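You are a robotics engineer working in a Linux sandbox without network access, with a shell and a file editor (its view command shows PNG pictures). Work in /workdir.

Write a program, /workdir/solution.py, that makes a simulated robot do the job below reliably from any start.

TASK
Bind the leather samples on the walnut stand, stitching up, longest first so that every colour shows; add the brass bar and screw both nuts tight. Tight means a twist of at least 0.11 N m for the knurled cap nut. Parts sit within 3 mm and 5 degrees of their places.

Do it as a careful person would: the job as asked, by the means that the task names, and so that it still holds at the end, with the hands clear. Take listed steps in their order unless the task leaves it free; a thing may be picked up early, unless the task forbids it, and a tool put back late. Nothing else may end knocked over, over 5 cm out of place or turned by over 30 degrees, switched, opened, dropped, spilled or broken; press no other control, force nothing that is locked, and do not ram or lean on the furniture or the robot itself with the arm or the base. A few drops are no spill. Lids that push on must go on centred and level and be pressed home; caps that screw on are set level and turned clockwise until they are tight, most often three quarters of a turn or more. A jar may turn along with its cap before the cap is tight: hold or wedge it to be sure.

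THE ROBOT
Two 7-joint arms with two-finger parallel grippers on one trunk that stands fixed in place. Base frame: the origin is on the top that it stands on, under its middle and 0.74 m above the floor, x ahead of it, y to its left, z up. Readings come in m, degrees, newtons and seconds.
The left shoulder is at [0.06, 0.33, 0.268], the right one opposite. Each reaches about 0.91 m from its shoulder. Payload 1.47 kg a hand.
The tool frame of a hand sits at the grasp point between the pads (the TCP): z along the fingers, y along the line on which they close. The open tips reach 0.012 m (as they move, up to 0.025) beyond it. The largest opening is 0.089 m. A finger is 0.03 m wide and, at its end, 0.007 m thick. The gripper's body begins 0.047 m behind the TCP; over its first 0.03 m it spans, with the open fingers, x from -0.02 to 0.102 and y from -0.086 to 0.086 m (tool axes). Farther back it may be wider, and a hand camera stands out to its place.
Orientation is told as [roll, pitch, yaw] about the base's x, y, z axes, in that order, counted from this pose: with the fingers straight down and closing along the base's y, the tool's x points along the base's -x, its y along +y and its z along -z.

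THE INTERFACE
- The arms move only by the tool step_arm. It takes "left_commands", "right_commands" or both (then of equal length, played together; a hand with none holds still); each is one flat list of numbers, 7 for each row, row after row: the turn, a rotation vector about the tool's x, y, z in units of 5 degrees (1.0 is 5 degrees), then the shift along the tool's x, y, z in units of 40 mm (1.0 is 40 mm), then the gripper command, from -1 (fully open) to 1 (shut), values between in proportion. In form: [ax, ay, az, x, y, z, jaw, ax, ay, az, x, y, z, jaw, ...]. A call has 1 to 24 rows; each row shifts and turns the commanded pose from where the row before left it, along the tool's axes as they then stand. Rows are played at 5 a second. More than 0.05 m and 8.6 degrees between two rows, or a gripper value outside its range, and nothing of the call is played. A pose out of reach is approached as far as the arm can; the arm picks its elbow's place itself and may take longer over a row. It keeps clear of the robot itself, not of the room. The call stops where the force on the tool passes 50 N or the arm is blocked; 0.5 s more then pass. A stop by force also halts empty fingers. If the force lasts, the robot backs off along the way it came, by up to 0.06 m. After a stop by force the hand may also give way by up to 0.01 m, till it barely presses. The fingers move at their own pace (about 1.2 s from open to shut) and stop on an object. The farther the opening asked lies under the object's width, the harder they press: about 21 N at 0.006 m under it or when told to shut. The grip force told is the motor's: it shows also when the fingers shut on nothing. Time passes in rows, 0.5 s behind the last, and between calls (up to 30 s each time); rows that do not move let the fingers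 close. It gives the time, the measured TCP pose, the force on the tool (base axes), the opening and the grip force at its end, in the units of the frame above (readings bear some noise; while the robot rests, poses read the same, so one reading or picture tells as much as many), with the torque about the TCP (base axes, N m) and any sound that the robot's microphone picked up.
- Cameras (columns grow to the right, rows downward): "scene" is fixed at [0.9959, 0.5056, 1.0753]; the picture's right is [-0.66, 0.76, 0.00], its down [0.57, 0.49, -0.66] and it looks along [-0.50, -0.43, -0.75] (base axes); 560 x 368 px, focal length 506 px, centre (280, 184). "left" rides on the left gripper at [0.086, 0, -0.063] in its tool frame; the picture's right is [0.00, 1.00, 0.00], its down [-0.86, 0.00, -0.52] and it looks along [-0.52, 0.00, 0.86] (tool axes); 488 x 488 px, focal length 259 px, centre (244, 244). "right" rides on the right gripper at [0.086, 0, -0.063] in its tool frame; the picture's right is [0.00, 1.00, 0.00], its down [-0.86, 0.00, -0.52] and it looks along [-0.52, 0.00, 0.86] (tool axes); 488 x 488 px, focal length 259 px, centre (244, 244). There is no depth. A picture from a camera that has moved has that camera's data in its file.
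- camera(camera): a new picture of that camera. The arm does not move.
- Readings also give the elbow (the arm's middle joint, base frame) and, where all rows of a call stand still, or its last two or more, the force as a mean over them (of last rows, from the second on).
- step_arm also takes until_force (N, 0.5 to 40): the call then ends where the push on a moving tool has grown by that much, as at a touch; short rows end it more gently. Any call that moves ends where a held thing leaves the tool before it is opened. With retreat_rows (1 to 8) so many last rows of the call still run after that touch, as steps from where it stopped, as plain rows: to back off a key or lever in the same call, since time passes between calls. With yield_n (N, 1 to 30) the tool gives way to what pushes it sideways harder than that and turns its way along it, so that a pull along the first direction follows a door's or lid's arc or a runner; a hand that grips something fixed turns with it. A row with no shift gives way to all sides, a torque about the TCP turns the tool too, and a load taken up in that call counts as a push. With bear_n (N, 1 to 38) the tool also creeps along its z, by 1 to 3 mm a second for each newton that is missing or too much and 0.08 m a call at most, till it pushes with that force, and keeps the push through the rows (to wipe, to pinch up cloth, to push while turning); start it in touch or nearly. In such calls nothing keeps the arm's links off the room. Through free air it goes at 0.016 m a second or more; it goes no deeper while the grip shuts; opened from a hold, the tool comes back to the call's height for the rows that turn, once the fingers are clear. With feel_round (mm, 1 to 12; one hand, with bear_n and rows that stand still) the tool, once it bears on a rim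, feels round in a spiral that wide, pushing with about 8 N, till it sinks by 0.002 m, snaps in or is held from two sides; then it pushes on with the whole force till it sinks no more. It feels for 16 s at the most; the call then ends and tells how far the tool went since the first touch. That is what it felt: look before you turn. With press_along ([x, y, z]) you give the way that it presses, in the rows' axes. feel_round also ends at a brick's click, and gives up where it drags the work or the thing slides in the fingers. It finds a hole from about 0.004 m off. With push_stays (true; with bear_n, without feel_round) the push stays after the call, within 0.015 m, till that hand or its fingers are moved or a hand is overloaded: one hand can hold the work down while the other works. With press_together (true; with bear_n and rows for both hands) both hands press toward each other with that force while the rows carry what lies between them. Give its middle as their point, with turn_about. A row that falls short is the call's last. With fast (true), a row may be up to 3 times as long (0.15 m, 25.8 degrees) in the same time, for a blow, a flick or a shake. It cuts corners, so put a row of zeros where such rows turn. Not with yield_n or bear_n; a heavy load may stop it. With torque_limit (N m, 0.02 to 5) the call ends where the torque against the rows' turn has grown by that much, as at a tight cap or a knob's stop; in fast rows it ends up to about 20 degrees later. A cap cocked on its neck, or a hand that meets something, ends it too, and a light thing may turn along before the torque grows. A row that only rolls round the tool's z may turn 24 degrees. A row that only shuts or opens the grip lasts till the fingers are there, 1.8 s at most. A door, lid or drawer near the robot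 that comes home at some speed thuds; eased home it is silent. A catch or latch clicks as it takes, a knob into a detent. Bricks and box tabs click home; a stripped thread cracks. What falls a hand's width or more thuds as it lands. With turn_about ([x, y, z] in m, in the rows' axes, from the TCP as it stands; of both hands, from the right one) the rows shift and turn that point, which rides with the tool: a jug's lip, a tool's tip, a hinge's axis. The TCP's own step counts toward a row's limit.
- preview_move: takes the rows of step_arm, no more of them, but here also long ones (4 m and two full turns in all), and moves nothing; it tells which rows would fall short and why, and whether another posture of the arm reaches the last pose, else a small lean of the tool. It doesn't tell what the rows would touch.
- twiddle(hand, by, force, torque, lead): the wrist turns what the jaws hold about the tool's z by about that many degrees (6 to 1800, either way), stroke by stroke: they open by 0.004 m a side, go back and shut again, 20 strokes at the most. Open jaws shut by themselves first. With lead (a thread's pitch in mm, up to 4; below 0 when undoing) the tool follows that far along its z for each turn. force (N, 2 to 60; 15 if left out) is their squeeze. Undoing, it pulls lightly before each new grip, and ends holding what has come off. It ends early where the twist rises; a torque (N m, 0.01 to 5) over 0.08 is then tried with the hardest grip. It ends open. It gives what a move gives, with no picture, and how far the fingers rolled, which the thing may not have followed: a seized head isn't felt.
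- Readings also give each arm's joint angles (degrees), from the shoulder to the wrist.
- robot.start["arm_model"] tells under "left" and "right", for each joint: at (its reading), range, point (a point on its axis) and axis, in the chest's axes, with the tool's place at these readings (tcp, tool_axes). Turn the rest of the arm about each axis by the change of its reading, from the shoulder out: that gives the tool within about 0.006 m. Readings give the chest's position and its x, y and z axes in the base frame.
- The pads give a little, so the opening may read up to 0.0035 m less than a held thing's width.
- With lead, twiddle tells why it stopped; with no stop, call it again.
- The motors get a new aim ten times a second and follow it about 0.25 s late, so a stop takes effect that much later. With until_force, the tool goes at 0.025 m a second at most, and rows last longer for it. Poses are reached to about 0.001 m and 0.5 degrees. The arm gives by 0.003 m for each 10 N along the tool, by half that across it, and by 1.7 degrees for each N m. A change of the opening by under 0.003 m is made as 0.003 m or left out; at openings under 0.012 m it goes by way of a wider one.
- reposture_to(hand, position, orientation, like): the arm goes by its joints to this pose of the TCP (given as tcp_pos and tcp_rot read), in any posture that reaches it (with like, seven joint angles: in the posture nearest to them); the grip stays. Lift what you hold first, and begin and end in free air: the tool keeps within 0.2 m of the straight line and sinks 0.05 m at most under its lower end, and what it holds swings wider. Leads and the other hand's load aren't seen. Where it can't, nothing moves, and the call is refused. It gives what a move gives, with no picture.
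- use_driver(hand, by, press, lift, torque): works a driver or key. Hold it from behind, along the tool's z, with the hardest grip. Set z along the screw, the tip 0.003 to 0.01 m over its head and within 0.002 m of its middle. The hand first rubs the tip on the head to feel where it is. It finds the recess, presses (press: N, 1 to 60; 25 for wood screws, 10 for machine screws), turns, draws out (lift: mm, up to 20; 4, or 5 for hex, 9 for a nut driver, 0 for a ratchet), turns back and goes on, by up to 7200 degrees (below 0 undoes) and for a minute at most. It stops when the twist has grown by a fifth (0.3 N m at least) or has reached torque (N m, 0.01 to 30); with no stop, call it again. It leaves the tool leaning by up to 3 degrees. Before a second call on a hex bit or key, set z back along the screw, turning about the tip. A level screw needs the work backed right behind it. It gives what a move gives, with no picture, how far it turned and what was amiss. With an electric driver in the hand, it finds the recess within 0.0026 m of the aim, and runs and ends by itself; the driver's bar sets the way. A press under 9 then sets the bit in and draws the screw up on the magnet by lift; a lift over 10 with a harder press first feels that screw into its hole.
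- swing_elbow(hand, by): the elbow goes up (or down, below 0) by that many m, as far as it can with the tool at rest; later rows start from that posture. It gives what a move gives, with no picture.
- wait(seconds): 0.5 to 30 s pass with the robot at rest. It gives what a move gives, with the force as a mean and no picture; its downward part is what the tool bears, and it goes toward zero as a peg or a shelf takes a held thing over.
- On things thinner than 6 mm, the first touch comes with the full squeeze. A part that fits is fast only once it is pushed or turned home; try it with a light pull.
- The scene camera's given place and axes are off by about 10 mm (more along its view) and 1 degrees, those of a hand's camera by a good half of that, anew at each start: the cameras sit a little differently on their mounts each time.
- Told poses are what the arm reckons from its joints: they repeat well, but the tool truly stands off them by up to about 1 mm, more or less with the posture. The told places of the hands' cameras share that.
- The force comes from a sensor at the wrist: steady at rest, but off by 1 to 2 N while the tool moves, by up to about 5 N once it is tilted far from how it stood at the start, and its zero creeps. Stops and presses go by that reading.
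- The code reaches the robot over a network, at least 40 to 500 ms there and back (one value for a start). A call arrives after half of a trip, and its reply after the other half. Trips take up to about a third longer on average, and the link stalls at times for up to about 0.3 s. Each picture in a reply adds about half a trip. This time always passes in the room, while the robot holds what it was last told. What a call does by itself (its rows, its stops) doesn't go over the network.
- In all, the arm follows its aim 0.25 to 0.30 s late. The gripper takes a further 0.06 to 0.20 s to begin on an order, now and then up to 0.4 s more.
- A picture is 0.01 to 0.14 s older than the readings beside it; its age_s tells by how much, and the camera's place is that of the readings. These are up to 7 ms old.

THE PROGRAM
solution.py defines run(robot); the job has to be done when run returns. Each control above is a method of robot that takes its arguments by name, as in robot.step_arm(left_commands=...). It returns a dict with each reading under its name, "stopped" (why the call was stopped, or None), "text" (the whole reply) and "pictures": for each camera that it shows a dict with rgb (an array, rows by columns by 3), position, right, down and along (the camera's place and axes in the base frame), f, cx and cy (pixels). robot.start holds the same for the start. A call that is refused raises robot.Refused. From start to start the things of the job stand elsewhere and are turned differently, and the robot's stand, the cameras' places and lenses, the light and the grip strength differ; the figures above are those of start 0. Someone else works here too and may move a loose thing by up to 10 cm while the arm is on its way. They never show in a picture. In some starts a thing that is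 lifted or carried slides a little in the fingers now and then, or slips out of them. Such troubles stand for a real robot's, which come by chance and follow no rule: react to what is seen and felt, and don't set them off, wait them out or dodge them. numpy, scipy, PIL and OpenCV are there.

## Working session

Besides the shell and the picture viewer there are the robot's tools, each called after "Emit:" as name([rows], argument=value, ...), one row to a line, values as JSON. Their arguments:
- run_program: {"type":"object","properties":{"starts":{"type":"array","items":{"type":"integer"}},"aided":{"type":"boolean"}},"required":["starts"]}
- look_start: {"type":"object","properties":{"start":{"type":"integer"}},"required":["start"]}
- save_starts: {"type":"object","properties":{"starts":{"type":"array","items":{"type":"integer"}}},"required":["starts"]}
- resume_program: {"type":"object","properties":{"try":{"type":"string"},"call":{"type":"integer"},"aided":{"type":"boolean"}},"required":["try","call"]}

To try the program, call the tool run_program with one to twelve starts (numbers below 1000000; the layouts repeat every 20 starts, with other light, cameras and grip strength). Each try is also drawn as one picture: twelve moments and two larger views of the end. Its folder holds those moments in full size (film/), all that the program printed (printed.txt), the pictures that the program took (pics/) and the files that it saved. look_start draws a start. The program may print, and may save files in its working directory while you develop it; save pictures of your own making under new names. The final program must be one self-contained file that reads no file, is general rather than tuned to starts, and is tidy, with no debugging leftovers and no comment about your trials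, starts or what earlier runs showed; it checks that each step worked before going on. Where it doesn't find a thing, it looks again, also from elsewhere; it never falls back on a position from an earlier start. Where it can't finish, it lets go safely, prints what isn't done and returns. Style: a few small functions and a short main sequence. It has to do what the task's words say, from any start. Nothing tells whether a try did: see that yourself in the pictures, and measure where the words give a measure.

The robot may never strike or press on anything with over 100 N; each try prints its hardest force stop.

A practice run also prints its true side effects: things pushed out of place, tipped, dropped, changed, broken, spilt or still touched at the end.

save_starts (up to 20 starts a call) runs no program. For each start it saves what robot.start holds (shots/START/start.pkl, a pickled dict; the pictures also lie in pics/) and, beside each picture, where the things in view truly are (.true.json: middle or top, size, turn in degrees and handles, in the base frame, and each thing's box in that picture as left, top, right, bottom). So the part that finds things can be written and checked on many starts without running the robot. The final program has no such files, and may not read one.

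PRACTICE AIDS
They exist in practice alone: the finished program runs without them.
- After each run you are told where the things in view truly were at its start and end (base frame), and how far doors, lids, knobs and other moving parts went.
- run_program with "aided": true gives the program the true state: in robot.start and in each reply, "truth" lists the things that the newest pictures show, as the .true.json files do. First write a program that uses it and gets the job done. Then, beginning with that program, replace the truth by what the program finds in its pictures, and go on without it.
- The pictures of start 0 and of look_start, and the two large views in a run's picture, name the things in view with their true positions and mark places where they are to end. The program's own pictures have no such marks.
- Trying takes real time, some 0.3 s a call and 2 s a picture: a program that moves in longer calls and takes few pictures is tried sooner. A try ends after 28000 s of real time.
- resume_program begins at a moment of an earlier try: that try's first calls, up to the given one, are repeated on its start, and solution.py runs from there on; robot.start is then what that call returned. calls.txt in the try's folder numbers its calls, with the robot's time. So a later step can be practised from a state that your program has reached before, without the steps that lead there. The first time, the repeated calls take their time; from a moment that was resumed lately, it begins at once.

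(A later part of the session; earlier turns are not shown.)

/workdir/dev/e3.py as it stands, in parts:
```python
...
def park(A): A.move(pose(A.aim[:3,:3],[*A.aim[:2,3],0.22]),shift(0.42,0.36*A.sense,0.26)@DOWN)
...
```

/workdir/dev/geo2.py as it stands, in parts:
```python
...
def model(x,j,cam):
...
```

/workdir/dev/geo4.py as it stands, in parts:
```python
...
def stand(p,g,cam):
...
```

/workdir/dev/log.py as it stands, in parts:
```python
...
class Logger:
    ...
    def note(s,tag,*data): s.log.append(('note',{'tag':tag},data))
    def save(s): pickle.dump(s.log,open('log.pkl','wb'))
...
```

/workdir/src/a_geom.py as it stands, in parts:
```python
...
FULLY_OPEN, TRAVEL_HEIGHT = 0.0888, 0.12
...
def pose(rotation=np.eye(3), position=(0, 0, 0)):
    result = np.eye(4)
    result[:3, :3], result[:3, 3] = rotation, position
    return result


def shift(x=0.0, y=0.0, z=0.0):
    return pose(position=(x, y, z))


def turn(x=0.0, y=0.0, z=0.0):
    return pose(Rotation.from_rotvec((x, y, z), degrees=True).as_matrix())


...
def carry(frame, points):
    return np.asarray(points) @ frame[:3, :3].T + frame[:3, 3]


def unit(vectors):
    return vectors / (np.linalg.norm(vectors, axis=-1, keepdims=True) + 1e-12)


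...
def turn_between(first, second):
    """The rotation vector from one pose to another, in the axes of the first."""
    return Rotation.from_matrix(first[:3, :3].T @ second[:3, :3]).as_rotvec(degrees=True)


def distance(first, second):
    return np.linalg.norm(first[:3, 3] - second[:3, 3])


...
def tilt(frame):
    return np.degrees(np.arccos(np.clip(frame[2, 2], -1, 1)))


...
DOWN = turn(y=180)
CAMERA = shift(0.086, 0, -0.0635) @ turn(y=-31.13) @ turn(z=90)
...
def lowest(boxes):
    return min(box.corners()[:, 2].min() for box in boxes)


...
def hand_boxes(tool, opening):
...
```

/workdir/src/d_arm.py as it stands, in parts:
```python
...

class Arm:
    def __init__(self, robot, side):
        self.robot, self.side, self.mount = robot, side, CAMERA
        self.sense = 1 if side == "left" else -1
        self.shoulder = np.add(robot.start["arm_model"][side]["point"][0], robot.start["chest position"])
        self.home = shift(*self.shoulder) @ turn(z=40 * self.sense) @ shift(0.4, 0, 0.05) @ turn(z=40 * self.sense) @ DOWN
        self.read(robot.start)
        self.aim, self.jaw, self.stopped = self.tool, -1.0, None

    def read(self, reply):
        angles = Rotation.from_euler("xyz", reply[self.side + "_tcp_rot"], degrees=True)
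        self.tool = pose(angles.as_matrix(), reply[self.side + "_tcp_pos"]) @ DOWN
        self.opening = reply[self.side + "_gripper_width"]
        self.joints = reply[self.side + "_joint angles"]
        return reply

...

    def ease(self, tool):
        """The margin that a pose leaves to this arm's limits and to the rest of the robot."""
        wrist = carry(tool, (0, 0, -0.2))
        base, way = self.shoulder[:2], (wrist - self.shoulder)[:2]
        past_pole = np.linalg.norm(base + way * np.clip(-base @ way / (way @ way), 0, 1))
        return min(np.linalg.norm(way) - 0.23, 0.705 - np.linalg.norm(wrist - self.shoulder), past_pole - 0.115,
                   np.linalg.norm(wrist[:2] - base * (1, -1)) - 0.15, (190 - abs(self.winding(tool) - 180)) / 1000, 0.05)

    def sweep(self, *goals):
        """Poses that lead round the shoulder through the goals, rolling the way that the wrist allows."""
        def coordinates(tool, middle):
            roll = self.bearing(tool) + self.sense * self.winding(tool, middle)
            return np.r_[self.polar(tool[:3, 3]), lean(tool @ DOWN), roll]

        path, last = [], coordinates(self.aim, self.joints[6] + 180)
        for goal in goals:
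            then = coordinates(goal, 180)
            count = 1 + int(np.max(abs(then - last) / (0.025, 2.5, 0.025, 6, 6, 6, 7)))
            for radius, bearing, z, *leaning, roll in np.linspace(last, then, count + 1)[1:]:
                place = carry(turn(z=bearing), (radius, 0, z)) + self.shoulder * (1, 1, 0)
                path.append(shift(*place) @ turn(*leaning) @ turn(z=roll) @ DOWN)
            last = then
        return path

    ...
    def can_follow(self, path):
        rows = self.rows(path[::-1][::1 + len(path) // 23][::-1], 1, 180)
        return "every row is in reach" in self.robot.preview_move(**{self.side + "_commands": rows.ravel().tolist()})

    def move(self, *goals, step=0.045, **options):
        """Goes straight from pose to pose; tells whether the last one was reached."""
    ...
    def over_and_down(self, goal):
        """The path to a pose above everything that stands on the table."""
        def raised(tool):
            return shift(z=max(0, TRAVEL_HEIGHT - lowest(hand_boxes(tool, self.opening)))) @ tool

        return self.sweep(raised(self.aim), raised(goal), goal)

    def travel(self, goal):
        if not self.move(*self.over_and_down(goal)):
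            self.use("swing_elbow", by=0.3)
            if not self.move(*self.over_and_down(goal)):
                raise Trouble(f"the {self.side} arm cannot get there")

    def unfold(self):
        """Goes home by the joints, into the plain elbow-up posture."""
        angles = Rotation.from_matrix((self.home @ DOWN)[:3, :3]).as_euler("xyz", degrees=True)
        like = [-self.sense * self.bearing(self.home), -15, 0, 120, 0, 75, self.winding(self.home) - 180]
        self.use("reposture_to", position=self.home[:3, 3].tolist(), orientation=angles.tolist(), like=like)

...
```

Emit:
run_program(starts=[14,9], aided=true)

```text
start 14: the program ran to its end; ended at 181 s after 101 calls; force stops 0; side effects: none; picture: runs/015_start14/film.png
truly, at the start (base frame, m): walnut sample stand middle [0.36, 0.049, 0.044], turned -91.0 degrees; black leather sample middle [0.228, 0.245, 0.019], turned 90.0 degrees; red leather sample middle [0.248, -0.074, 0.019], turned 88.0 degrees; blue leather sample middle [0.236, -0.238, 0.019], turned 88.0 degrees; brown leather sample middle [0.211, 0.163, 0.019], turned 90.0 degrees; green leather sample middle [0.228, -0.155, 0.019], turned 88.0 degrees; orange leather sample middle [0.392, -0.161, 0.019], turned 88.0 degrees; grey leather sample middle [0.375, 0.163, 0.019], turned 90.0 degrees; yellow leather sample middle [0.399, -0.244, 0.019], turned 88.0 degrees; pink leather sample middle [0.409, -0.08, 0.019], turned 88.0 degrees; cream leather sample middle [0.388, 0.245, 0.019], turned 90.0 degrees; knurled cap nut middle [0.47, 0.245, 0.007], turned -143.0 degrees; knurled cap nut middle [0.017, 0.256, 0.007], turned 98.0 degrees; short divider middle [0.391, -0.328, 0.025], turned -180.0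 degrees; short divider middle [0.391, -0.37, 0.025], turned -180.0 degrees; red dauber middle [0.281, -0.33, 0.058], turned 90.0 degrees
truly, at the end (base frame, m): walnut sample stand middle [0.36, 0.048, 0.044], turned -92.0 degrees; black leather sample middle [0.228, 0.245, 0.019], turned 90.0 degrees; red leather sample middle [0.248, -0.074, 0.019], turned 88.0 degrees; blue leather sample middle [0.236, -0.238, 0.019], turned 88.0 degrees; brown leather sample middle [0.211, 0.163, 0.019], turned 90.0 degrees; green leather sample middle [0.228, -0.155, 0.019], turned 88.0 degrees; orange leather sample middle [0.392, -0.161, 0.019], turned 88.0 degrees; grey leather sample middle [0.375, 0.164, 0.019], turned 90.0 degrees; yellow leather sample middle [0.399, -0.244, 0.019], turned 88.0 degrees; pink leather sample middle [0.409, -0.08, 0.019], turned 88.0 degrees; cream leather sample middle [0.388, 0.245, 0.019], turned 90.0 degrees; brass binding bar middle [0.22, 0.38, 0.008], turned 33.0 degrees; knurled cap nut middle [0.47, 0.245, 0.007], turned -143.0 degrees; knurled cap nut middle [0.017, 0.256, 0.007], turned 98.0 degrees; long divider middle [0.416, -0.62, 0.025], turned 90.0 degrees; walnut shoe-care box middle [0.27, -0.62, 0.022], turned 90.0 degrees
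right [-37.4, -15.3, -2.2, 118.0, -0.5, 77.4, -139.3] 0.0008
left [-37.6, -15.5, -2.1, 118.2, -0.6, 77.2, -139.5] 0.0003
[0.47, 0.245, 0.007] right 1 0.05 10 207 [31, 46, 37, 83, -38, 54, 48]
[0.47, 0.245, 0.007] right 1 0.05 55 217 [46, 36, 19, 115, -124, 40, 140]
[0.47, 0.245, 0.007] right 1 0.05 55 128 [2, 66, 42, 81, -148, -26, 79]
[0.017, 0.256, 0.007] right 5 0.02 55 137 [4, 72, 62, 126, -154, 6, 67]
TROUBLE the left arm cannot get there stopped in row 8 (left hand): the arm was blocked (upper arm on something outside); the commanded pose is now the measured one
[0.017, 0.256, 0.007] left 3 0.026 40 344 [18, -48, 23, 155, 9, 58, -26]
[0.017, 0.256, 0.007] no view 1
[0.22, 0.38, 0.008] right 3 0.05 55 160 [10, 72, 63, 108, -151, 18, 83]
[0.22, 0.38, 0.008] right 1 0.05 25 128 [22, 68, 67, 87, -54, 47, -25]
[0.22, 0.38, 0.008] left 1 0.046 55 36 [-45, 11, -39, 155, 35, 72, -175]

start 9: the program ran to its end; ended at 144 s after 81 calls; force stops 0; side effects: none; picture: runs/015_start9/film.png
truly, at the start (base frame, m): walnut sample stand middle [0.312, 0.046, 0.044], turned 91.0 degrees; black leather sample middle [0.228, 0.245, 0.019], turned 90.0 degrees; red leather sample middle [0.177, -0.076, 0.019], turned 92.0 degrees; blue leather sample middle [0.178, -0.24, 0.019], turned 92.0 degrees; brown leather sample middle [0.211, 0.163, 0.019], turned 90.0 degrees; green leather sample middle [0.164, -0.158, 0.019], turned 92.0 degrees; orange leather sample middle [0.328, -0.152, 0.019], turned 92.0 degrees; grey leather sample middle [0.375, 0.163, 0.019], turned 90.0 degrees; yellow leather sample middle [0.34, -0.234, 0.019], turned 92.0 degrees; pink leather sample middle [0.339, -0.07, 0.019], turned 92.0 degrees; cream leather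 sample middle [0.388, 0.245, 0.019], turned 90.0 degrees; brass binding bar middle [0.174, 0.363, 0.011], turned 168.0 degrees; knurled cap nut middle [0.47, 0.244, 0.007], turned -68.0 degrees; knurled cap nut middle [0.48, 0.2, 0.007], turned -19.0 degrees; short divider middle [0.391, -0.328, 0.025], turned -180.0 degrees; short divider middle [0.391, -0.37, 0.025], turned -180.0 degrees
truly, at the end (base frame, m): walnut sample stand middle [0.312, 0.046, 0.044], turned 91.0 degrees; black leather sample middle [0.228, 0.245, 0.019], turned 90.0 degrees; red leather sample middle [0.177, -0.076, 0.019], turned 92.0 degrees; blue leather sample middle [0.178, -0.24, 0.019], turned 92.0 degrees; brown leather sample middle [0.212, 0.163, 0.019], turned 90.0 degrees; green leather sample middle [0.164, -0.158, 0.019], turned 92.0 degrees; orange leather sample middle [0.328, -0.152, 0.019], turned 92.0 degrees; grey leather sample middle [0.375, 0.163, 0.019], turned 90.0 degrees; yellow leather sample middle [0.34, -0.234, 0.019], turned 92.0 degrees; pink leather sample middle [0.339, -0.07, 0.019], turned 92.0 degrees; cream leather sample middle [0.389, 0.245, 0.019], turned 90.0 degrees; brass binding bar middle [0.174, 0.363, 0.011], turned 168.0 degrees; knurled cap nut middle [0.47, 0.244, 0.007], turned -68.0 degrees; knurled cap nut middle [0.48, 0.2, 0.007], turned -19.0 degrees; long divider middle [0.416, -0.62, 0.025], turned 90.0 degrees; letter n type middle [0.287, 0.577, 0.02], turned 90.0 degrees
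right [-37.0, -15.5, -2.7, 118.3, -0.6, 77.1, -139.2] 0.0006
left [-37.3, -15.6, -2.4, 118.3, -0.6, 77.1, -139.3] 0.0009
[0.174, 0.363, 0.011] right 1 0.05 40 127 [27, 47, 48, 111, 7, 12, -68]
[0.174, 0.363, 0.011] left 1 0.035 40 25 [-49, -10, -18, 160, 14, 67, -165]
[0.174, 0.363, 0.011] no view 0
[0.47, 0.244, 0.007] left 1 0.05 10 91 [-20, 1, 22, 140, 15, 40, -100]
[0.47, 0.244, 0.007] left 1 0.05 55 67 [-36, 28, 12, 125, 48, 66, -150]
[0.47, 0.244, 0.007] left 1 0.05 55 259 [-101, -10, 148, 156, -89, 48, 161]
[0.48, 0.2, 0.007] left 1 0.05 10 236 [-82, 5, 106, 144, -24, 34, 74]
[0.48, 0.2, 0.007] left 1 0.05 55 263 [-95, -16, 147, 149, -81, 46, 157]
[0.48, 0.2, 0.007] left 1 0.05 55 313 [-110, -53, 148, 90, -14, 82, 137]
```

```bash
cd /workdir && cat > dev/trace.py <<'E'
import pickle,sys,numpy as np
L=pickle.load(open(sys.argv[1]+'/log.pkl','rb')); a,b=(int(sys.argv[2]),int(sys.argv[3])) if len(sys.argv)>2 else (0,len(L))
c=0
for i,(n,k,r) in enumerate(L):
    if n not in('note','start'): c+=1
    if not a<=c<=b or n in('camera','wait','start','note','preview_move'): continue
    for s in ('left','right'):
        if s+'_commands' in k or k.get('hand')==s:
            print(c,n[:4],s[0],[round(x*1000) for x in r[s+'_tcp_pos']],[round(x) for x in r[s+'_tcp_rot']],'w',round(r[s+'_gripper_width']*1000,1),[round(x) for x in r[s+'_joint angles']],'E',[round(x*100) for x in r[s+'_elbow']],(r.get('stopped') or '')[11:90].split(';')[0], *[l[:130] for l in r['text'].split('\n') if 'heard' in l or 'short' in l])
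E
python3 dev/trace.py runs/015_start14
```

```text
1 repo r [367, -587, 317] [0, 0, -80] w 88.9 [-37, -15, -2, 118, 0, 77, -139] E [4, -32, 56] 
2 repo l [366, 587, 318] [0, 0, 80] w 88.9 [-38, -16, -2, 118, -1, 77, -140] E [4, 32, 56] 
3 step l [454, 210, 232] [8, 15, 27] w 88.9 [-8, 2, 23, 112, 3, 82, -140] E [12, 32, 56] 
4 step l [360, 39, 191] [0, 25, 0] w 88.9 [3, 10, 35, 113, 10, 79, -145] E [15, 30, 55] 
7 step l [350, 220, 190] [0, 25, 0] w 88.9 [-8, -9, 23, 131, 9, 82, -170] E [7, 31, 56] 
10 step l [480, 221, 191] [0, 25, 0] w 88.9 [-11, 17, 26, 103, -1, 87, -164] E [19, 33, 54] 
13 step l [470, -80, 190] [0, 25, 0] w 88.9 [20, 46, 32, 63, -4, 94, -132] E [28, 22, 44] 
16 step l [341, -140, 190] [0, 25, 0] w 88.9 [23, 34, 37, 84, 1, 81, -122] E [23, 22, 49] 
19 step l [330, 160, 191] [0, 50, 0] w 88.9 [-11, 14, 33, 114, 11, 100, -158] E [18, 32, 54] 
22 step l [389, 62, 146] [2, -6, 158] w 88.9 [6, 1, 31, 130, 4, 54, 14] E [11, 30, 56] 
23 step l [395, 48, 140] [0, 0, 179] w 88.9 [8, 1, 32, 132, 0, 48, 40] E [10, 30, 56] 
26 step l [356, 49, 140] [0, 0, 179] w 88.9 [10, -6, 33, 138, 4, 47, 39] E [7, 30, 56] 
29 step l [425, 48, 141] [0, 0, -141] w 88.9 [8, 6, 30, 127, -4, 49, 80] E [13, 29, 56] 
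32 step l [455, 460, 269] [0, 0, 119] w 88.9 [-14, -12, -4, 122, -1, 69, -78] E [5, 33, 57] 
33 step l [365, 587, 320] [0, 0, 80] w 88.9 [-18, -17, -20, 118, -5, 78, -135] E [2, 33, 56] 
34 step r [506, -196, 203] [0, 0, -144] w 88.9 [-14, 1, 31, 120, -1, 59, -18] E [12, -32, 56] 
35 step r [393, 48, 138] [0, 0, 179] w 88.9 [10, 16, 41, 117, -14, 52, 59] E [17, -28, 54] 
38 step r [354, 48, 139] [0, 0, 179] w 88.9 [10, 11, 43, 123, -10, 50, 60] E [15, -28, 55] 
41 step r [425, 47, 139] [0, 0, 139] w 88.9 [15, 19, 33, 112, -13, 53, 96] E [18, -27, 53] 
45 step r [430, 222, 95] [0, 10, -150] w 88.9 [31, 46, 37, 83, -38, 54, 48] E [25, -18, 44] 
49 step r [388, 198, 41] [0, 55, -150] w 88.9 [46, 36, 19, 115, -124, 40, 140] E [19, -17, 48] 
53 step r [472, 151, 47] [-2, 54, -91] w 88.9 [2, 67, 43, 81, -148, -25, 79] E [34, -28, 35] 
61 step r [63, 173, 72] [1, 55, -59] w 88.9 [4, 64, 66, 128, -153, 4, 73] E [33, -26, 38] 
62 step r [64, 173, 32] [1, 55, -59] w 88.9 [4, 72, 62, 126, -154, 6, 67] E [34, -26, 33] 
66 step r [404, -20, 202] [-4, 35, -69] w 88.9 [1, 33, 32, 90, -159, -63, 86] E [26, -30, 49] 
67 step r [455, -458, 281] [-2, 10, -77] w 88.9 [-23, 25, 1, 78, -174, -85, 54] E [22, -40, 51] 
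68 step r [362, -589, 310] [0, 0, -80] w 88.9 [-31, 15, -12, 85, -176, -80, 37] E [16, -40, 54] 
71 step l [369, 233, 265] [-12, 4, 110] w 88.9 [-6, -44, 21, 148, 13, 62, -63] E [-10, 30, 51] 
72 step l [354, 194, 254] [-12, 6, 115] w 88.9 [-5, -46, 28, 150, 18, 60, -54] E [-12, 29, 50] row 6 (left hand): the arm was blocked (upper arm on something outside)
73 swin l [353, 194, 254] [-12, 6, 115] w 88.9 [13, -41, 13, 151, 4, 58, -42] E [-9, 35, 52] 
74 step l [302, 144, 242] [-14, 8, 121] w 88.9 [18, -48, 23, 155, 9, 58, -26] E [-12, 37, 50] row 8 (left hand): the arm was blocked (upper arm on something outside)
77 step l [415, 448, 297] [-4, 0, 92] w 88.9 [7, -26, -22, 130, -9, 71, -98] E [-2, 36, 55] 
78 step l [366, 588, 317] [0, 0, 80] w 88.9 [5, -20, -38, 118, -12, 78, -129] E [0, 37, 56] 
83 step r [553, -186, 226] [3, 27, -85] w 88.9 [2, 37, 0, 70, -151, -73, 79] E [28, -32, 47] 
84 step r [222, 285, 137] [0, 55, -90] w 88.9 [9, 55, 65, 111, -134, 12, 80] E [30, -24, 42] 
85 step r [222, 286, 38] [0, 55, -90] w 88.9 [10, 72, 63, 108, -151, 18, 83] E [33, -23, 33] 
89 step r [255, 322, 81] [0, 25, -60] w 88.9 [22, 68, 67, 87, -54, 47, -25] E [30, -18, 36] 
92 step r [571, -128, 218] [-2, 14, -69] w 88.9 [-42, 54, 87, 94, -41, 81, -64] E [27, -45, 44] 
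93 step r [378, -579, 310] [0, 0, -80] w 88.9 [-121, 60, 121, 114, -49, 102, -95] E [-3, -56, 44] 
94 step r [362, -588, 314] [0, 0, -80] w 88.9 [-124, 61, 122, 114, -49, 103, -96] E [-4, -56, 43] 
96 step l [272, 537, 235] [-10, 23, 96] w 88.9 [-8, -38, -45, 142, -1, 74, -126] E [-9, 34, 52] row 8 (left hand): the arm was blocked (forearm on something outside)
97 swin l [272, 537, 234] [-10, 23, 96] w 88.9 [-31, -29, -26, 142, 11, 75, -139] E [-4, 30, 55] 
98 step l [172, 462, 40] [0, 55, 120] w 88.9 [-45, 11, -38, 155, 35, 72, -175] E [10, 42, 55] 
101 step l [367, 587, 319] [0, 0, 80] w 88.9 [-30, -16, -9, 118, -2, 78, -138] E [3, 32, 56] 
```

View /workdir/runs/015_start14/film.png

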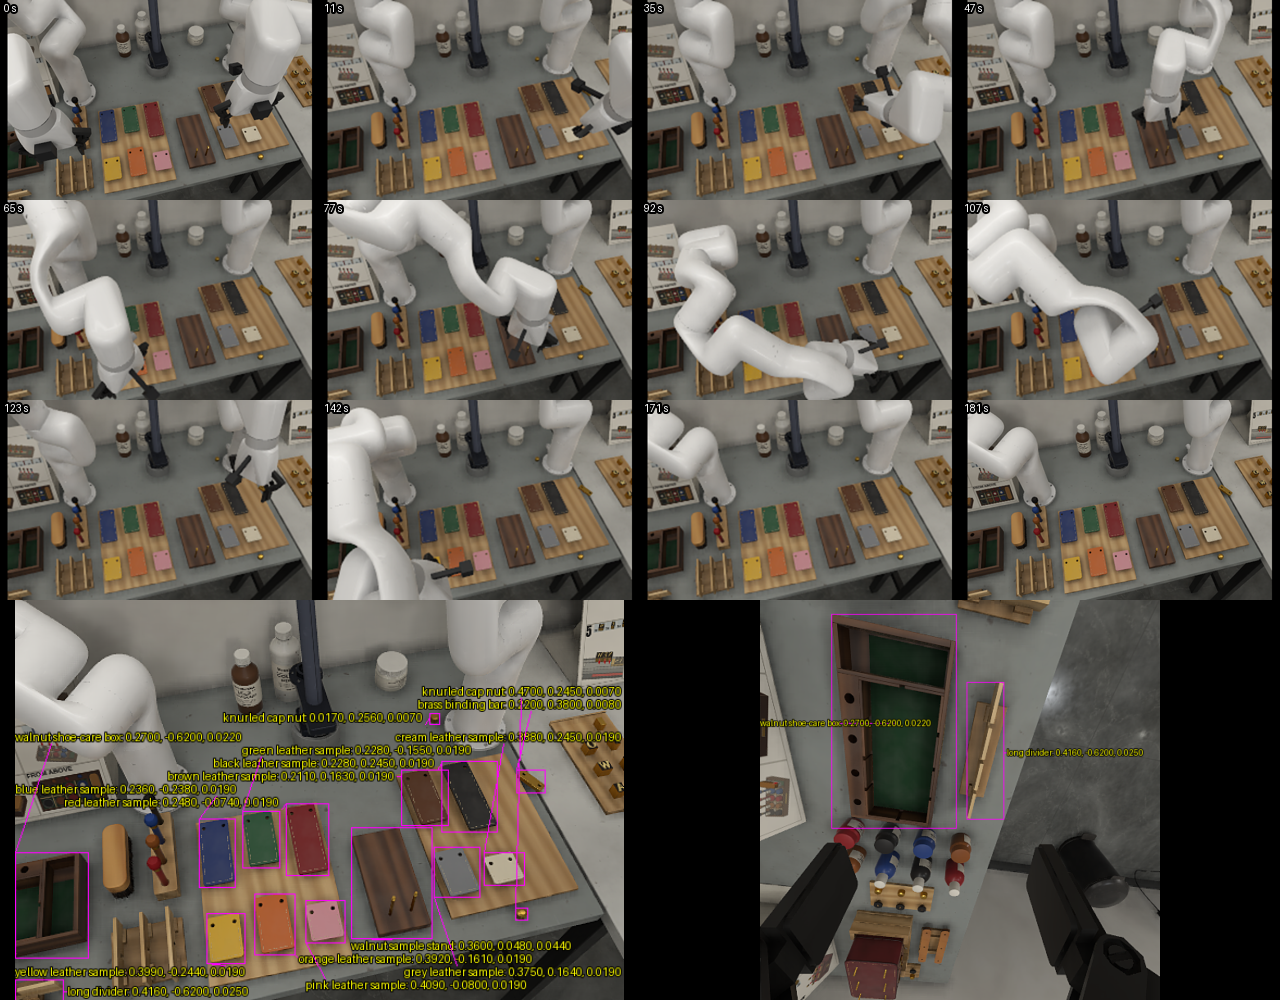

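```bash
cd /workdir && cat > dev/iktest.py <<'E'
import sys,pickle,numpy as np,time
sys.path.insert(0,'/workdir'); from solution import *
def chain(model,chest,q):
    frame=shift(*chest); pts=[];axes=[]
    for at,p,ax,a in zip(model['at'],model['point'],model['axis'],q):
        pts.append(carry(frame,p)); axes.append(frame[:3,:3]@ax)
        frame=frame@shift(*p)@turn(*np.multiply(ax,a-at))@shift(*np.negative(p))
    return frame@pose(np.transpose(model['tool_axes']),model['tcp']),np.array(pts),np.array(axes)
for run in sys.argv[1:]:
  L=pickle.load(open(run+'/log.pkl','rb')); st=L[0][2]
  for W in ([1]*7,[1,1,1,1,2,2,2],[.5,1,1,1,1,1,1]):
    last=st; errs=[]
    for n,k,r in L[1:]:
        if n in('note','camera','preview_move'): continue
        for s in('left','right'):
            if s+'_commands' in k and n=='step_arm' and not r['stopped']:
                q=np.array(last[s+'_joint angles']); q0=q.copy(); m=st['arm_model'][s]; g=chain(m,st['chest position'],q)[0]
                for row in np.reshape(k[s+'_commands'],(-1,7)):
                    g=g@shift(*row[3:6]*.04)@turn(*row[:3]*5)
                    for it in range(2):
                        t,p,a=chain(m,st['chest position'],q)
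                        J=np.vstack([np.cross(a,t[:3,3]-p).T,a.T])*W
                        e=np.r_[g[:3,3]-t[:3,3],np.radians(t[:3,:3]@turn_between(t,g))]
                        q=q+np.degrees(W*(J.T@np.linalg.solve(J@J.T+1e-5*np.eye(6),e)))
                real=np.array(r[s+'_joint angles'])
                if abs(real-q0).max()>25:
                    errs.append(abs(real-q).max())
                    if W==[1]*7 and errs[-1]>8: print(s,q0.round(),'->',real.round(),(q-real).round())
        last=r
    print(W,np.round(np.percentile(errs,[50,75,90]),1),len(errs))
E
python3 dev/iktest.py runs/015_start14 runs/015_start9
```

```text
right [  46.   36.   19.  115. -124.   40.  140.] -> [   2.   67.   43.   81. -148.  -25.   79.] [ -5.   5.  11.   0. -23.   4.  16.]
right [   1.   33.   32.   90. -159.  -63.   86.] -> [ -23.   25.    1.   78. -174.  -85.   54.] [-9.  0. 14.  0. -5.  0.  5.]
right [  10.   72.   63.  108. -151.   18.   83.] -> [ 22.  68.  67.  87. -54.  47. -25.] [ 2756. -1558. -1685.  6450.  4274. -2691. -2818.]
left [ -31.  -29.  -26.  142.   11.   75. -139.] -> [ -45.   11.  -38.  155.   35.   72. -175.] [ 12.   3. -12.  -0.   3.   2.  -3.]
[1, 1, 1, 1, 1, 1, 1] [ 1.1  3.3 12.6] 28
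[1, 1, 1, 1, 2, 2, 2] [ 5.   8.5 12.8] 28
[0.5, 1, 1, 1, 1, 1, 1] [ 8.5 15.6 19.9] 28
left [ -36.   28.   12.  125.   48.   66. -150.] -> [-109.   12.  157.  160.  -82.   59.  143.] [ 84. -92. -55.   3. 142. -29. -95.]
[1, 1, 1, 1, 1, 1, 1] [1.3 2.3 3.7] 21
[1, 1, 1, 1, 2, 2, 2] [ 3.7  5.8 15.3] 21
[0.5, 1, 1, 1, 1, 1, 1] [12.6 18.3 19.9] 21
```

```bash
cd /workdir && python3 - <<'E'
s=open('src/a_geom.py').read()
s=s.replace("return pose(Rotation.from_rotvec((x, y, z), degrees=True).as_matrix())","return pose(cv2.Rodrigues(np.radians([x, y, z]))[0])")
open('src/a_geom.py','w').write(s)
s=open('src/d_arm.py').read()
a=s.index("    def ease(self"); b=s.index("    def sweep(self")
s=s[:a]+'''    def chain(self, joints):
        """The tool's pose at these joint angles, and a point and the direction of each axis."""
        frame, points, axes = shift(*self.chest), [], []
        for angle, point, axis in zip(joints - self.model["at"], self.model["point"], self.model["axis"]):
            points.append(carry(frame, point))
            axes.append(frame[:3, :3] @ axis)
            frame = frame @ shift(*point) @ turn(*angle * axis) @ shift(*-point)
        return frame @ pose(self.model["tool_axes"].T, self.model["tcp"]), np.array(points), np.array(axes)

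    def comfortable(self, path):
        """Whether the arm, moving its joints as little as it can, stays well inside its limits
        along the path, with the elbow up, away from the wall and from the pole."""
        joints = self.joints
        tool, points, axes = self.chain(joints)
        for goal in path:
            for _ in range(2):
                rates = np.vstack([np.cross(axes, tool[:3, 3] - points).T, axes.T])
                error = np.r_[(goal - tool)[:3, 3], np.radians(tool[:3, :3] @ turn_between(tool, goal))]
                joints = joints + np.degrees(rates.T @ np.linalg.solve(rates @ rates.T + 1e-5 * np.eye(6), error))
                tool, points, axes = self.chain(joints)
            links = np.vstack([np.linspace(points[k], points[k + 1], 8) for k in (1, 3, 5)])
            if (distance(tool, goal) > 0.003 or (joints < JOINTS_LOW).any() or (joints > JOINTS_HIGH).any()
                    or points[3, 0] < -0.04 or points[3, 2] < 0.33 or np.hypot(*links[:, :2].T).min() < 0.11):
                return False
        return True

'''+s[b:]
s=s.replace('''        self.shoulder = np.add(robot.start["arm_model"][side]["point"][0], robot.start["chest position"])
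''','''        self.model = {key: np.array(value) for key, value in robot.start["arm_model"][side].items()}
        self.chest = robot.start["chest position"]
        self.shoulder = self.model["point"][0] + self.chest
''')
s=s.replace('self.joints = reply[self.side + "_joint angles"]','self.joints = np.array(reply[self.side + "_joint angles"])')
s=s.replace('''    def unfold(self):
        """Goes home by the joints, into the plain elbow-up posture."""
''','''    def park(self):
        """Rises and goes home by the joints, which also brings back the plain elbow-up posture."""
        self.move(shift(z=max(0, TRAVEL_HEIGHT + 0.03 - lowest(hand_boxes(self.aim, self.opening)))) @ self.aim)
''')
s=s.replace("class Arm:\n","JOINTS_LOW, JOINTS_HIGH = (-160, -100, -160, 35, -160, 18, -168), (160, 100, 160, 172, 160, 160, 168)\n\n\nclass Arm:\n")
open('src/d_arm.py','w').write(s)
E
cat > dev/s1.py <<'E'
SURVEY=[(0.36,0.04,25),(0.36,0.2,25),(0.48,0.2,25),(0.47,-0.08,25),(0.34,-0.14,25),(0.33,0.14,50)]
def viewpoints(point, reach):
    for pitch,roll in itertools.product((10,25,40,55),range(0,360,30)):
        tool=turn(z=roll)@turn(y=pitch)@DOWN
        yield shift(*point-carry(tool@CAMERA,reach*unit(np.array([0,-0.2,1]))))@tool
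def run(robot):
    robot=Logger(robot)
    try: main(robot)
    finally: robot.save()
def main(robot):
    L,R=Arm(robot,'left'),Arm(robot,'right')
    for A in (R,L): A.park()
    T={}
    def look(A,tag):
        v=A.look(); robot.note(tag)
        for t in robot.truth:
            if 'brass b' in t['name'] or 'nut' in t['name'] or 'stand' in t['name']:
                if not any(np.linalg.norm(np.subtract(t['centre'],u['centre']))<0.01 for u in T.values()): T[len(T)]=t
    for x,y,p in SURVEY:
        g=shift(x,y,0.19)@turn(z=10)@turn(y=p)@DOWN
        if not L.comfortable(L.over_and_down(g)): print('uncomf',x,y)
        L.travel(g); look(L,'survey')
    t=[t for t in T.values() if 'stand' in t['name']][0]; stand=shift(*t['centre'][:2])@turn(z=t['yaw']-90)@shift(-0.065)
    busy=L
    def use(A):
        nonlocal busy
        if A is not busy: busy.park(); busy=A
    for A in (L,R):
        use(A)
        for x,yaw in ((0.03,0),(0.07,0),(0.0,40*A.sense)):
            A.travel(stand@shift(x,0,0.14)@turn(z=yaw)@DOWN); look(A,'stand')
    for t in [t for t in T.values() if 'stand' not in t['name']]:
        taken=[]; out=[]
        for n in range(3):
            C=[(0.3*(A is not busy)+tilt(g@DOWN)/50+np.linalg.norm(turn_between(A.aim,g))/300,A,g) for g in viewpoints(np.array(t['centre']),0.17) for A in (L,R) if all(distance(g@CAMERA,o)>0.08 for o in taken) and lowest(hand_boxes(g,FULLY_OPEN))>(0.1 if np.linalg.norm(g[:2,3]-stand[:2,3])<0.17 else 0.04)]
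            C.sort(key=lambda c:c[0]); tries=0; t0=time.time()
            for e,A,g in C:
                if not A.comfortable(A.over_and_down(g)): continue
                use(A); tries+=1
                if A.can_follow(A.over_and_down(g)): break
            else: out.append(('no view',len(C))); break
            dt=time.time()-t0
            try: A.travel(g)
            except Trouble as e: print('TROUBLE',e,A.stopped); 
            look(A,'brass'); taken.append(g@CAMERA)
            out.append((A.side[0],tries,round(tilt(g@DOWN)),round(dt,1)))
        print(t['centre'],out)
    busy.park()
E
cat src/a_geom.py src/b_shapes.py src/c_view.py src/d_arm.py dev/log.py dev/s1.py > solution.py; python3 -c "import solution"
```

```text
(no output)
```

Emit:
run_program(starts=[14,9,0,8], aided=true)

```text
start 14: the program ran to its end; ended at 103 s after 76 calls; force stops 0; side effects: none; picture: runs/016_start14/film.png
truly, at the start (base frame, m): walnut sample stand middle [0.36, 0.049, 0.044], turned -91.0 degrees; black leather sample middle [0.228, 0.245, 0.019], turned 90.0 degrees; red leather sample middle [0.248, -0.074, 0.019], turned 88.0 degrees; blue leather sample middle [0.236, -0.238, 0.019], turned 88.0 degrees; brown leather sample middle [0.211, 0.163, 0.019], turned 90.0 degrees; green leather sample middle [0.228, -0.155, 0.019], turned 88.0 degrees; orange leather sample middle [0.392, -0.161, 0.019], turned 88.0 degrees; grey leather sample middle [0.375, 0.163, 0.019], turned 90.0 degrees; yellow leather sample middle [0.399, -0.244, 0.019], turned 88.0 degrees; pink leather sample middle [0.409, -0.08, 0.019], turned 88.0 degrees; cream leather sample middle [0.388, 0.245, 0.019], turned 90.0 degrees; knurled cap nut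 middle [0.47, 0.245, 0.007], turned -143.0 degrees; knurled cap nut middle [0.017, 0.256, 0.007], turned 98.0 degrees; short divider middle [0.391, -0.328, 0.025], turned -180.0 degrees; short divider middle [0.391, -0.37, 0.025], turned -180.0 degrees; red dauber middle [0.281, -0.33, 0.058], turned 90.0 degrees
truly, at the end (base frame, m): walnut sample stand middle [0.36, 0.049, 0.044], turned -91.0 degrees; black leather sample middle [0.228, 0.245, 0.019], turned 90.0 degrees; red leather sample middle [0.248, -0.074, 0.019], turned 88.0 degrees; blue leather sample middle [0.236, -0.238, 0.019], turned 88.0 degrees; brown leather sample middle [0.211, 0.163, 0.019], turned 90.0 degrees; green leather sample middle [0.228, -0.155, 0.019], turned 88.0 degrees; orange leather sample middle [0.392, -0.161, 0.019], turned 88.0 degrees; grey leather sample middle [0.375, 0.163, 0.019], turned 90.0 degrees; yellow leather sample middle [0.399, -0.244, 0.019], turned 88.0 degrees; pink leather sample middle [0.409, -0.08, 0.019], turned 88.0 degrees; cream leather sample middle [0.388, 0.245, 0.019], turned 90.0 degrees; brass binding bar middle [0.22, 0.38, 0.008], turned 33.0 degrees; knurled cap nut middle [0.47, 0.245, 0.007], turned -143.0 degrees; knurled cap nut middle [0.017, 0.256, 0.007], turned 98.0 degrees; long divider middle [0.416, -0.62, 0.025], turned 90.0 degrees; letter a type middle [0.287, 0.523, 0.02], turned 90.0 degrees
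[0.47, 0.245, 0.007] [('r', 1, 10, 0.2), ('r', 1, 40, 0.2), ('no view', 0)]
[0.017, 0.256, 0.007] [('no view', 72)]
[0.22, 0.38, 0.008] [('r', 3, 10, 0.8), ('r', 2, 40, 0.4), ('no view', 0)]

start 9: the program ran to its end; ended at 102 s after 71 calls; force stops 0; side effects: none; picture: runs/016_start9/film.png
truly, at the start (base frame, m): walnut sample stand middle [0.312, 0.046, 0.044], turned 91.0 degrees; black leather sample middle [0.228, 0.245, 0.019], turned 90.0 degrees; red leather sample middle [0.177, -0.076, 0.019], turned 92.0 degrees; blue leather sample middle [0.178, -0.24, 0.019], turned 92.0 degrees; brown leather sample middle [0.211, 0.163, 0.019], turned 90.0 degrees; green leather sample middle [0.164, -0.158, 0.019], turned 92.0 degrees; orange leather sample middle [0.328, -0.152, 0.019], turned 92.0 degrees; grey leather sample middle [0.375, 0.163, 0.019], turned 90.0 degrees; yellow leather sample middle [0.34, -0.234, 0.019], turned 92.0 degrees; pink leather sample middle [0.339, -0.07, 0.019], turned 92.0 degrees; cream leather sample middle [0.388, 0.245, 0.019], turned 90.0 degrees; brass binding bar middle [0.174, 0.363, 0.011], turned 168.0 degrees; knurled cap nut middle [0.47, 0.244, 0.007], turned -68.0 degrees; knurled cap nut middle [0.48, 0.2, 0.007], turned -19.0 degrees; short divider middle [0.391, -0.328, 0.025], turned -180.0 degrees; short divider middle [0.391, -0.37, 0.025], turned -180.0 degrees
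truly, at the end (base frame, m): walnut sample stand middle [0.312, 0.046, 0.044], turned 91.0 degrees; black leather sample middle [0.228, 0.245, 0.019], turned 90.0 degrees; red leather sample middle [0.177, -0.076, 0.019], turned 92.0 degrees; blue leather sample middle [0.178, -0.24, 0.019], turned 92.0 degrees; brown leather sample middle [0.211, 0.163, 0.019], turned 90.0 degrees; green leather sample middle [0.164, -0.158, 0.019], turned 92.0 degrees; orange leather sample middle [0.328, -0.152, 0.019], turned 92.0 degrees; grey leather sample middle [0.375, 0.163, 0.019], turned 90.0 degrees; yellow leather sample middle [0.34, -0.234, 0.019], turned 92.0 degrees; pink leather sample middle [0.339, -0.07, 0.019], turned 92.0 degrees; cream leather sample middle [0.388, 0.245, 0.019], turned 90.0 degrees; brass binding bar middle [0.174, 0.363, 0.011], turned 168.0 degrees; knurled cap nut middle [0.47, 0.244, 0.007], turned -68.0 degrees; knurled cap nut middle [0.48, 0.2, 0.007], turned -19.0 degrees; long divider middle [0.416, -0.62, 0.025], turned 90.0 degrees; letter n type middle [0.287, 0.577, 0.02], turned 90.0 degrees
[0.174, 0.363, 0.011] [('r', 2, 10, 0.4), ('r', 1, 40, 0.1), ('no view', 0)]
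[0.47, 0.244, 0.007] [('r', 1, 10, 0.2), ('r', 1, 40, 0.1), ('no view', 0)]
[0.48, 0.2, 0.007] [('r', 1, 10, 0.1), ('r', 1, 40, 0.1), ('no view', 0)]

start 0: the program ran to its end; ended at 103 s after 64 calls; force stops 0; side effects: none; picture: runs/016_start0/film.png
truly, at the start (base frame, m): walnut sample stand middle [0.293, 0.058, 0.044], turned 94.0 degrees; black leather sample middle [0.254, 0.242, 0.019], turned 91.0 degrees; red leather sample middle [0.253, -0.066, 0.019], turned 86.0 degrees; blue leather sample middle [0.235, -0.229, 0.019], turned 86.0 degrees; brown leather sample middle [0.238, 0.16, 0.019], turned 91.0 degrees; green leather sample middle [0.23, -0.146, 0.019], turned 86.0 degrees; orange leather sample middle [0.394, -0.159, 0.019], turned 86.0 degrees; grey leather sample middle [0.401, 0.162, 0.019], turned 91.0 degrees; yellow leather sample middle [0.397, -0.241, 0.019], turned 86.0 degrees; pink leather sample middle [0.414, -0.078, 0.019], turned 86.0 degrees; cream leather sample middle [0.414, 0.244, 0.019], turned 91.0 degrees; brass binding bar middle [0.095, 0.075, 0.004], turned 69.0 degrees; knurled cap nut middle [0.445, 0.375, 0.009], turned 2.0 degrees; knurled cap nut middle [0.389, 0.367, 0.009], turned 173.0 degrees; short divider middle [0.391, -0.328, 0.025], turned -180.0 degrees; short divider middle [0.391, -0.37, 0.025], turned -180.0 degrees
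truly, at the end (base frame, m): walnut sample stand middle [0.293, 0.058, 0.044], turned 94.0 degrees; black leather sample middle [0.254, 0.242, 0.019], turned 91.0 degrees; red leather sample middle [0.253, -0.066, 0.019], turned 86.0 degrees; blue leather sample middle [0.235, -0.229, 0.019], turned 86.0 degrees; brown leather sample middle [0.238, 0.16, 0.019], turned 91.0 degrees; green leather sample middle [0.23, -0.146, 0.019], turned 86.0 degrees; orange leather sample middle [0.394, -0.159, 0.019], turned 86.0 degrees; grey leather sample middle [0.401, 0.162, 0.019], turned 91.0 degrees; yellow leather sample middle [0.397, -0.241, 0.019], turned 86.0 degrees; pink leather sample middle [0.414, -0.078, 0.019], turned 86.0 degrees; cream leather sample middle [0.414, 0.244, 0.019], turned 91.0 degrees; brass binding bar middle [0.095, 0.075, 0.004], turned 69.0 degrees; knurled cap nut middle [0.445, 0.375, 0.009], turned 2.0 degrees; knurled cap nut middle [0.389, 0.367, 0.009], turned 173.0 degrees; long divider middle [0.416, -0.62, 0.025], turned 90.0 degrees; letter n type middle [0.287, 0.577, 0.02], turned 90.0 degrees
[0.095, 0.075, 0.004] [('no view', 16)]
[0.445, 0.375, 0.009] [('l', 1, 10, 2.3), ('l', 1, 40, 0.2), ('no view', 0)]
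[0.389, 0.367, 0.009] [('l', 1, 10, 0.2), ('l', 1, 40, 0.2), ('no view', 0)]

start 8: the program ran to its end; ended at 95 s after 65 calls; force stops 0; side effects: none; picture: runs/016_start8/film.png
truly, at the start (base frame, m): walnut sample stand middle [0.288, 0.046, 0.044], turned 87.0 degrees; black leather sample middle [0.243, 0.243, 0.019], turned 86.0 degrees; red leather sample middle [0.226, -0.094, 0.019], turned 89.0 degrees; blue leather sample middle [0.219, -0.258, 0.019], turned 89.0 degrees; brown leather sample middle [0.221, 0.162, 0.019], turned 86.0 degrees; green leather sample middle [0.209, -0.176, 0.019], turned 89.0 degrees; orange leather sample middle [0.373, -0.177, 0.019], turned 89.0 degrees; grey leather sample middle [0.384, 0.152, 0.019], turned 86.0 degrees; yellow leather sample middle [0.381, -0.259, 0.019], turned 89.0 degrees; pink leather sample middle [0.388, -0.095, 0.019], turned 89.0 degrees; cream leather sample middle [0.403, 0.233, 0.019], turned 86.0 degrees; brass binding bar middle [0.09, 0.164, 0.004], turned 49.0 degrees; knurled cap nut middle [0.177, 0.392, 0.007], turned 111.0 degrees; knurled cap nut middle [0.443, 0.34, 0.015], turned -131.0 degrees; short divider middle [0.391, -0.328, 0.025], turned -180.0 degrees; short divider middle [0.391, -0.37, 0.025], turned -180.0 degrees
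truly, at the end (base frame, m): walnut sample stand middle [0.288, 0.046, 0.044], turned 87.0 degrees; black leather sample middle [0.243, 0.243, 0.019], turned 86.0 degrees; red leather sample middle [0.226, -0.094, 0.019], turned 89.0 degrees; blue leather sample middle [0.219, -0.258, 0.019], turned 89.0 degrees; brown leather sample middle [0.221, 0.162, 0.019], turned 86.0 degrees; green leather sample middle [0.209, -0.176, 0.019], turned 89.0 degrees; orange leather sample middle [0.373, -0.177, 0.019], turned 89.0 degrees; grey leather sample middle [0.384, 0.152, 0.019], turned 86.0 degrees; yellow leather sample middle [0.381, -0.259, 0.019], turned 89.0 degrees; pink leather sample middle [0.388, -0.095, 0.019], turned 89.0 degrees; cream leather sample middle [0.403, 0.233, 0.019], turned 86.0 degrees; brass binding bar middle [0.09, 0.164, 0.004], turned 49.0 degrees; knurled cap nut middle [0.177, 0.392, 0.007], turned 111.0 degrees; knurled cap nut middle [0.443, 0.34, 0.015], turned -131.0 degrees; long divider middle [0.416, -0.62, 0.025], turned 90.0 degrees; letter n type middle [0.287, 0.577, 0.02], turned 90.0 degrees
[0.09, 0.164, 0.004] [('no view', 28)]
[0.177, 0.392, 0.007] [('r', 6, 25, 1.9), ('no view', 0)]
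[0.443, 0.34, 0.015] [('r', 1, 10, 0.2), ('r', 1, 40, 0.2), ('no view', 0)]
```

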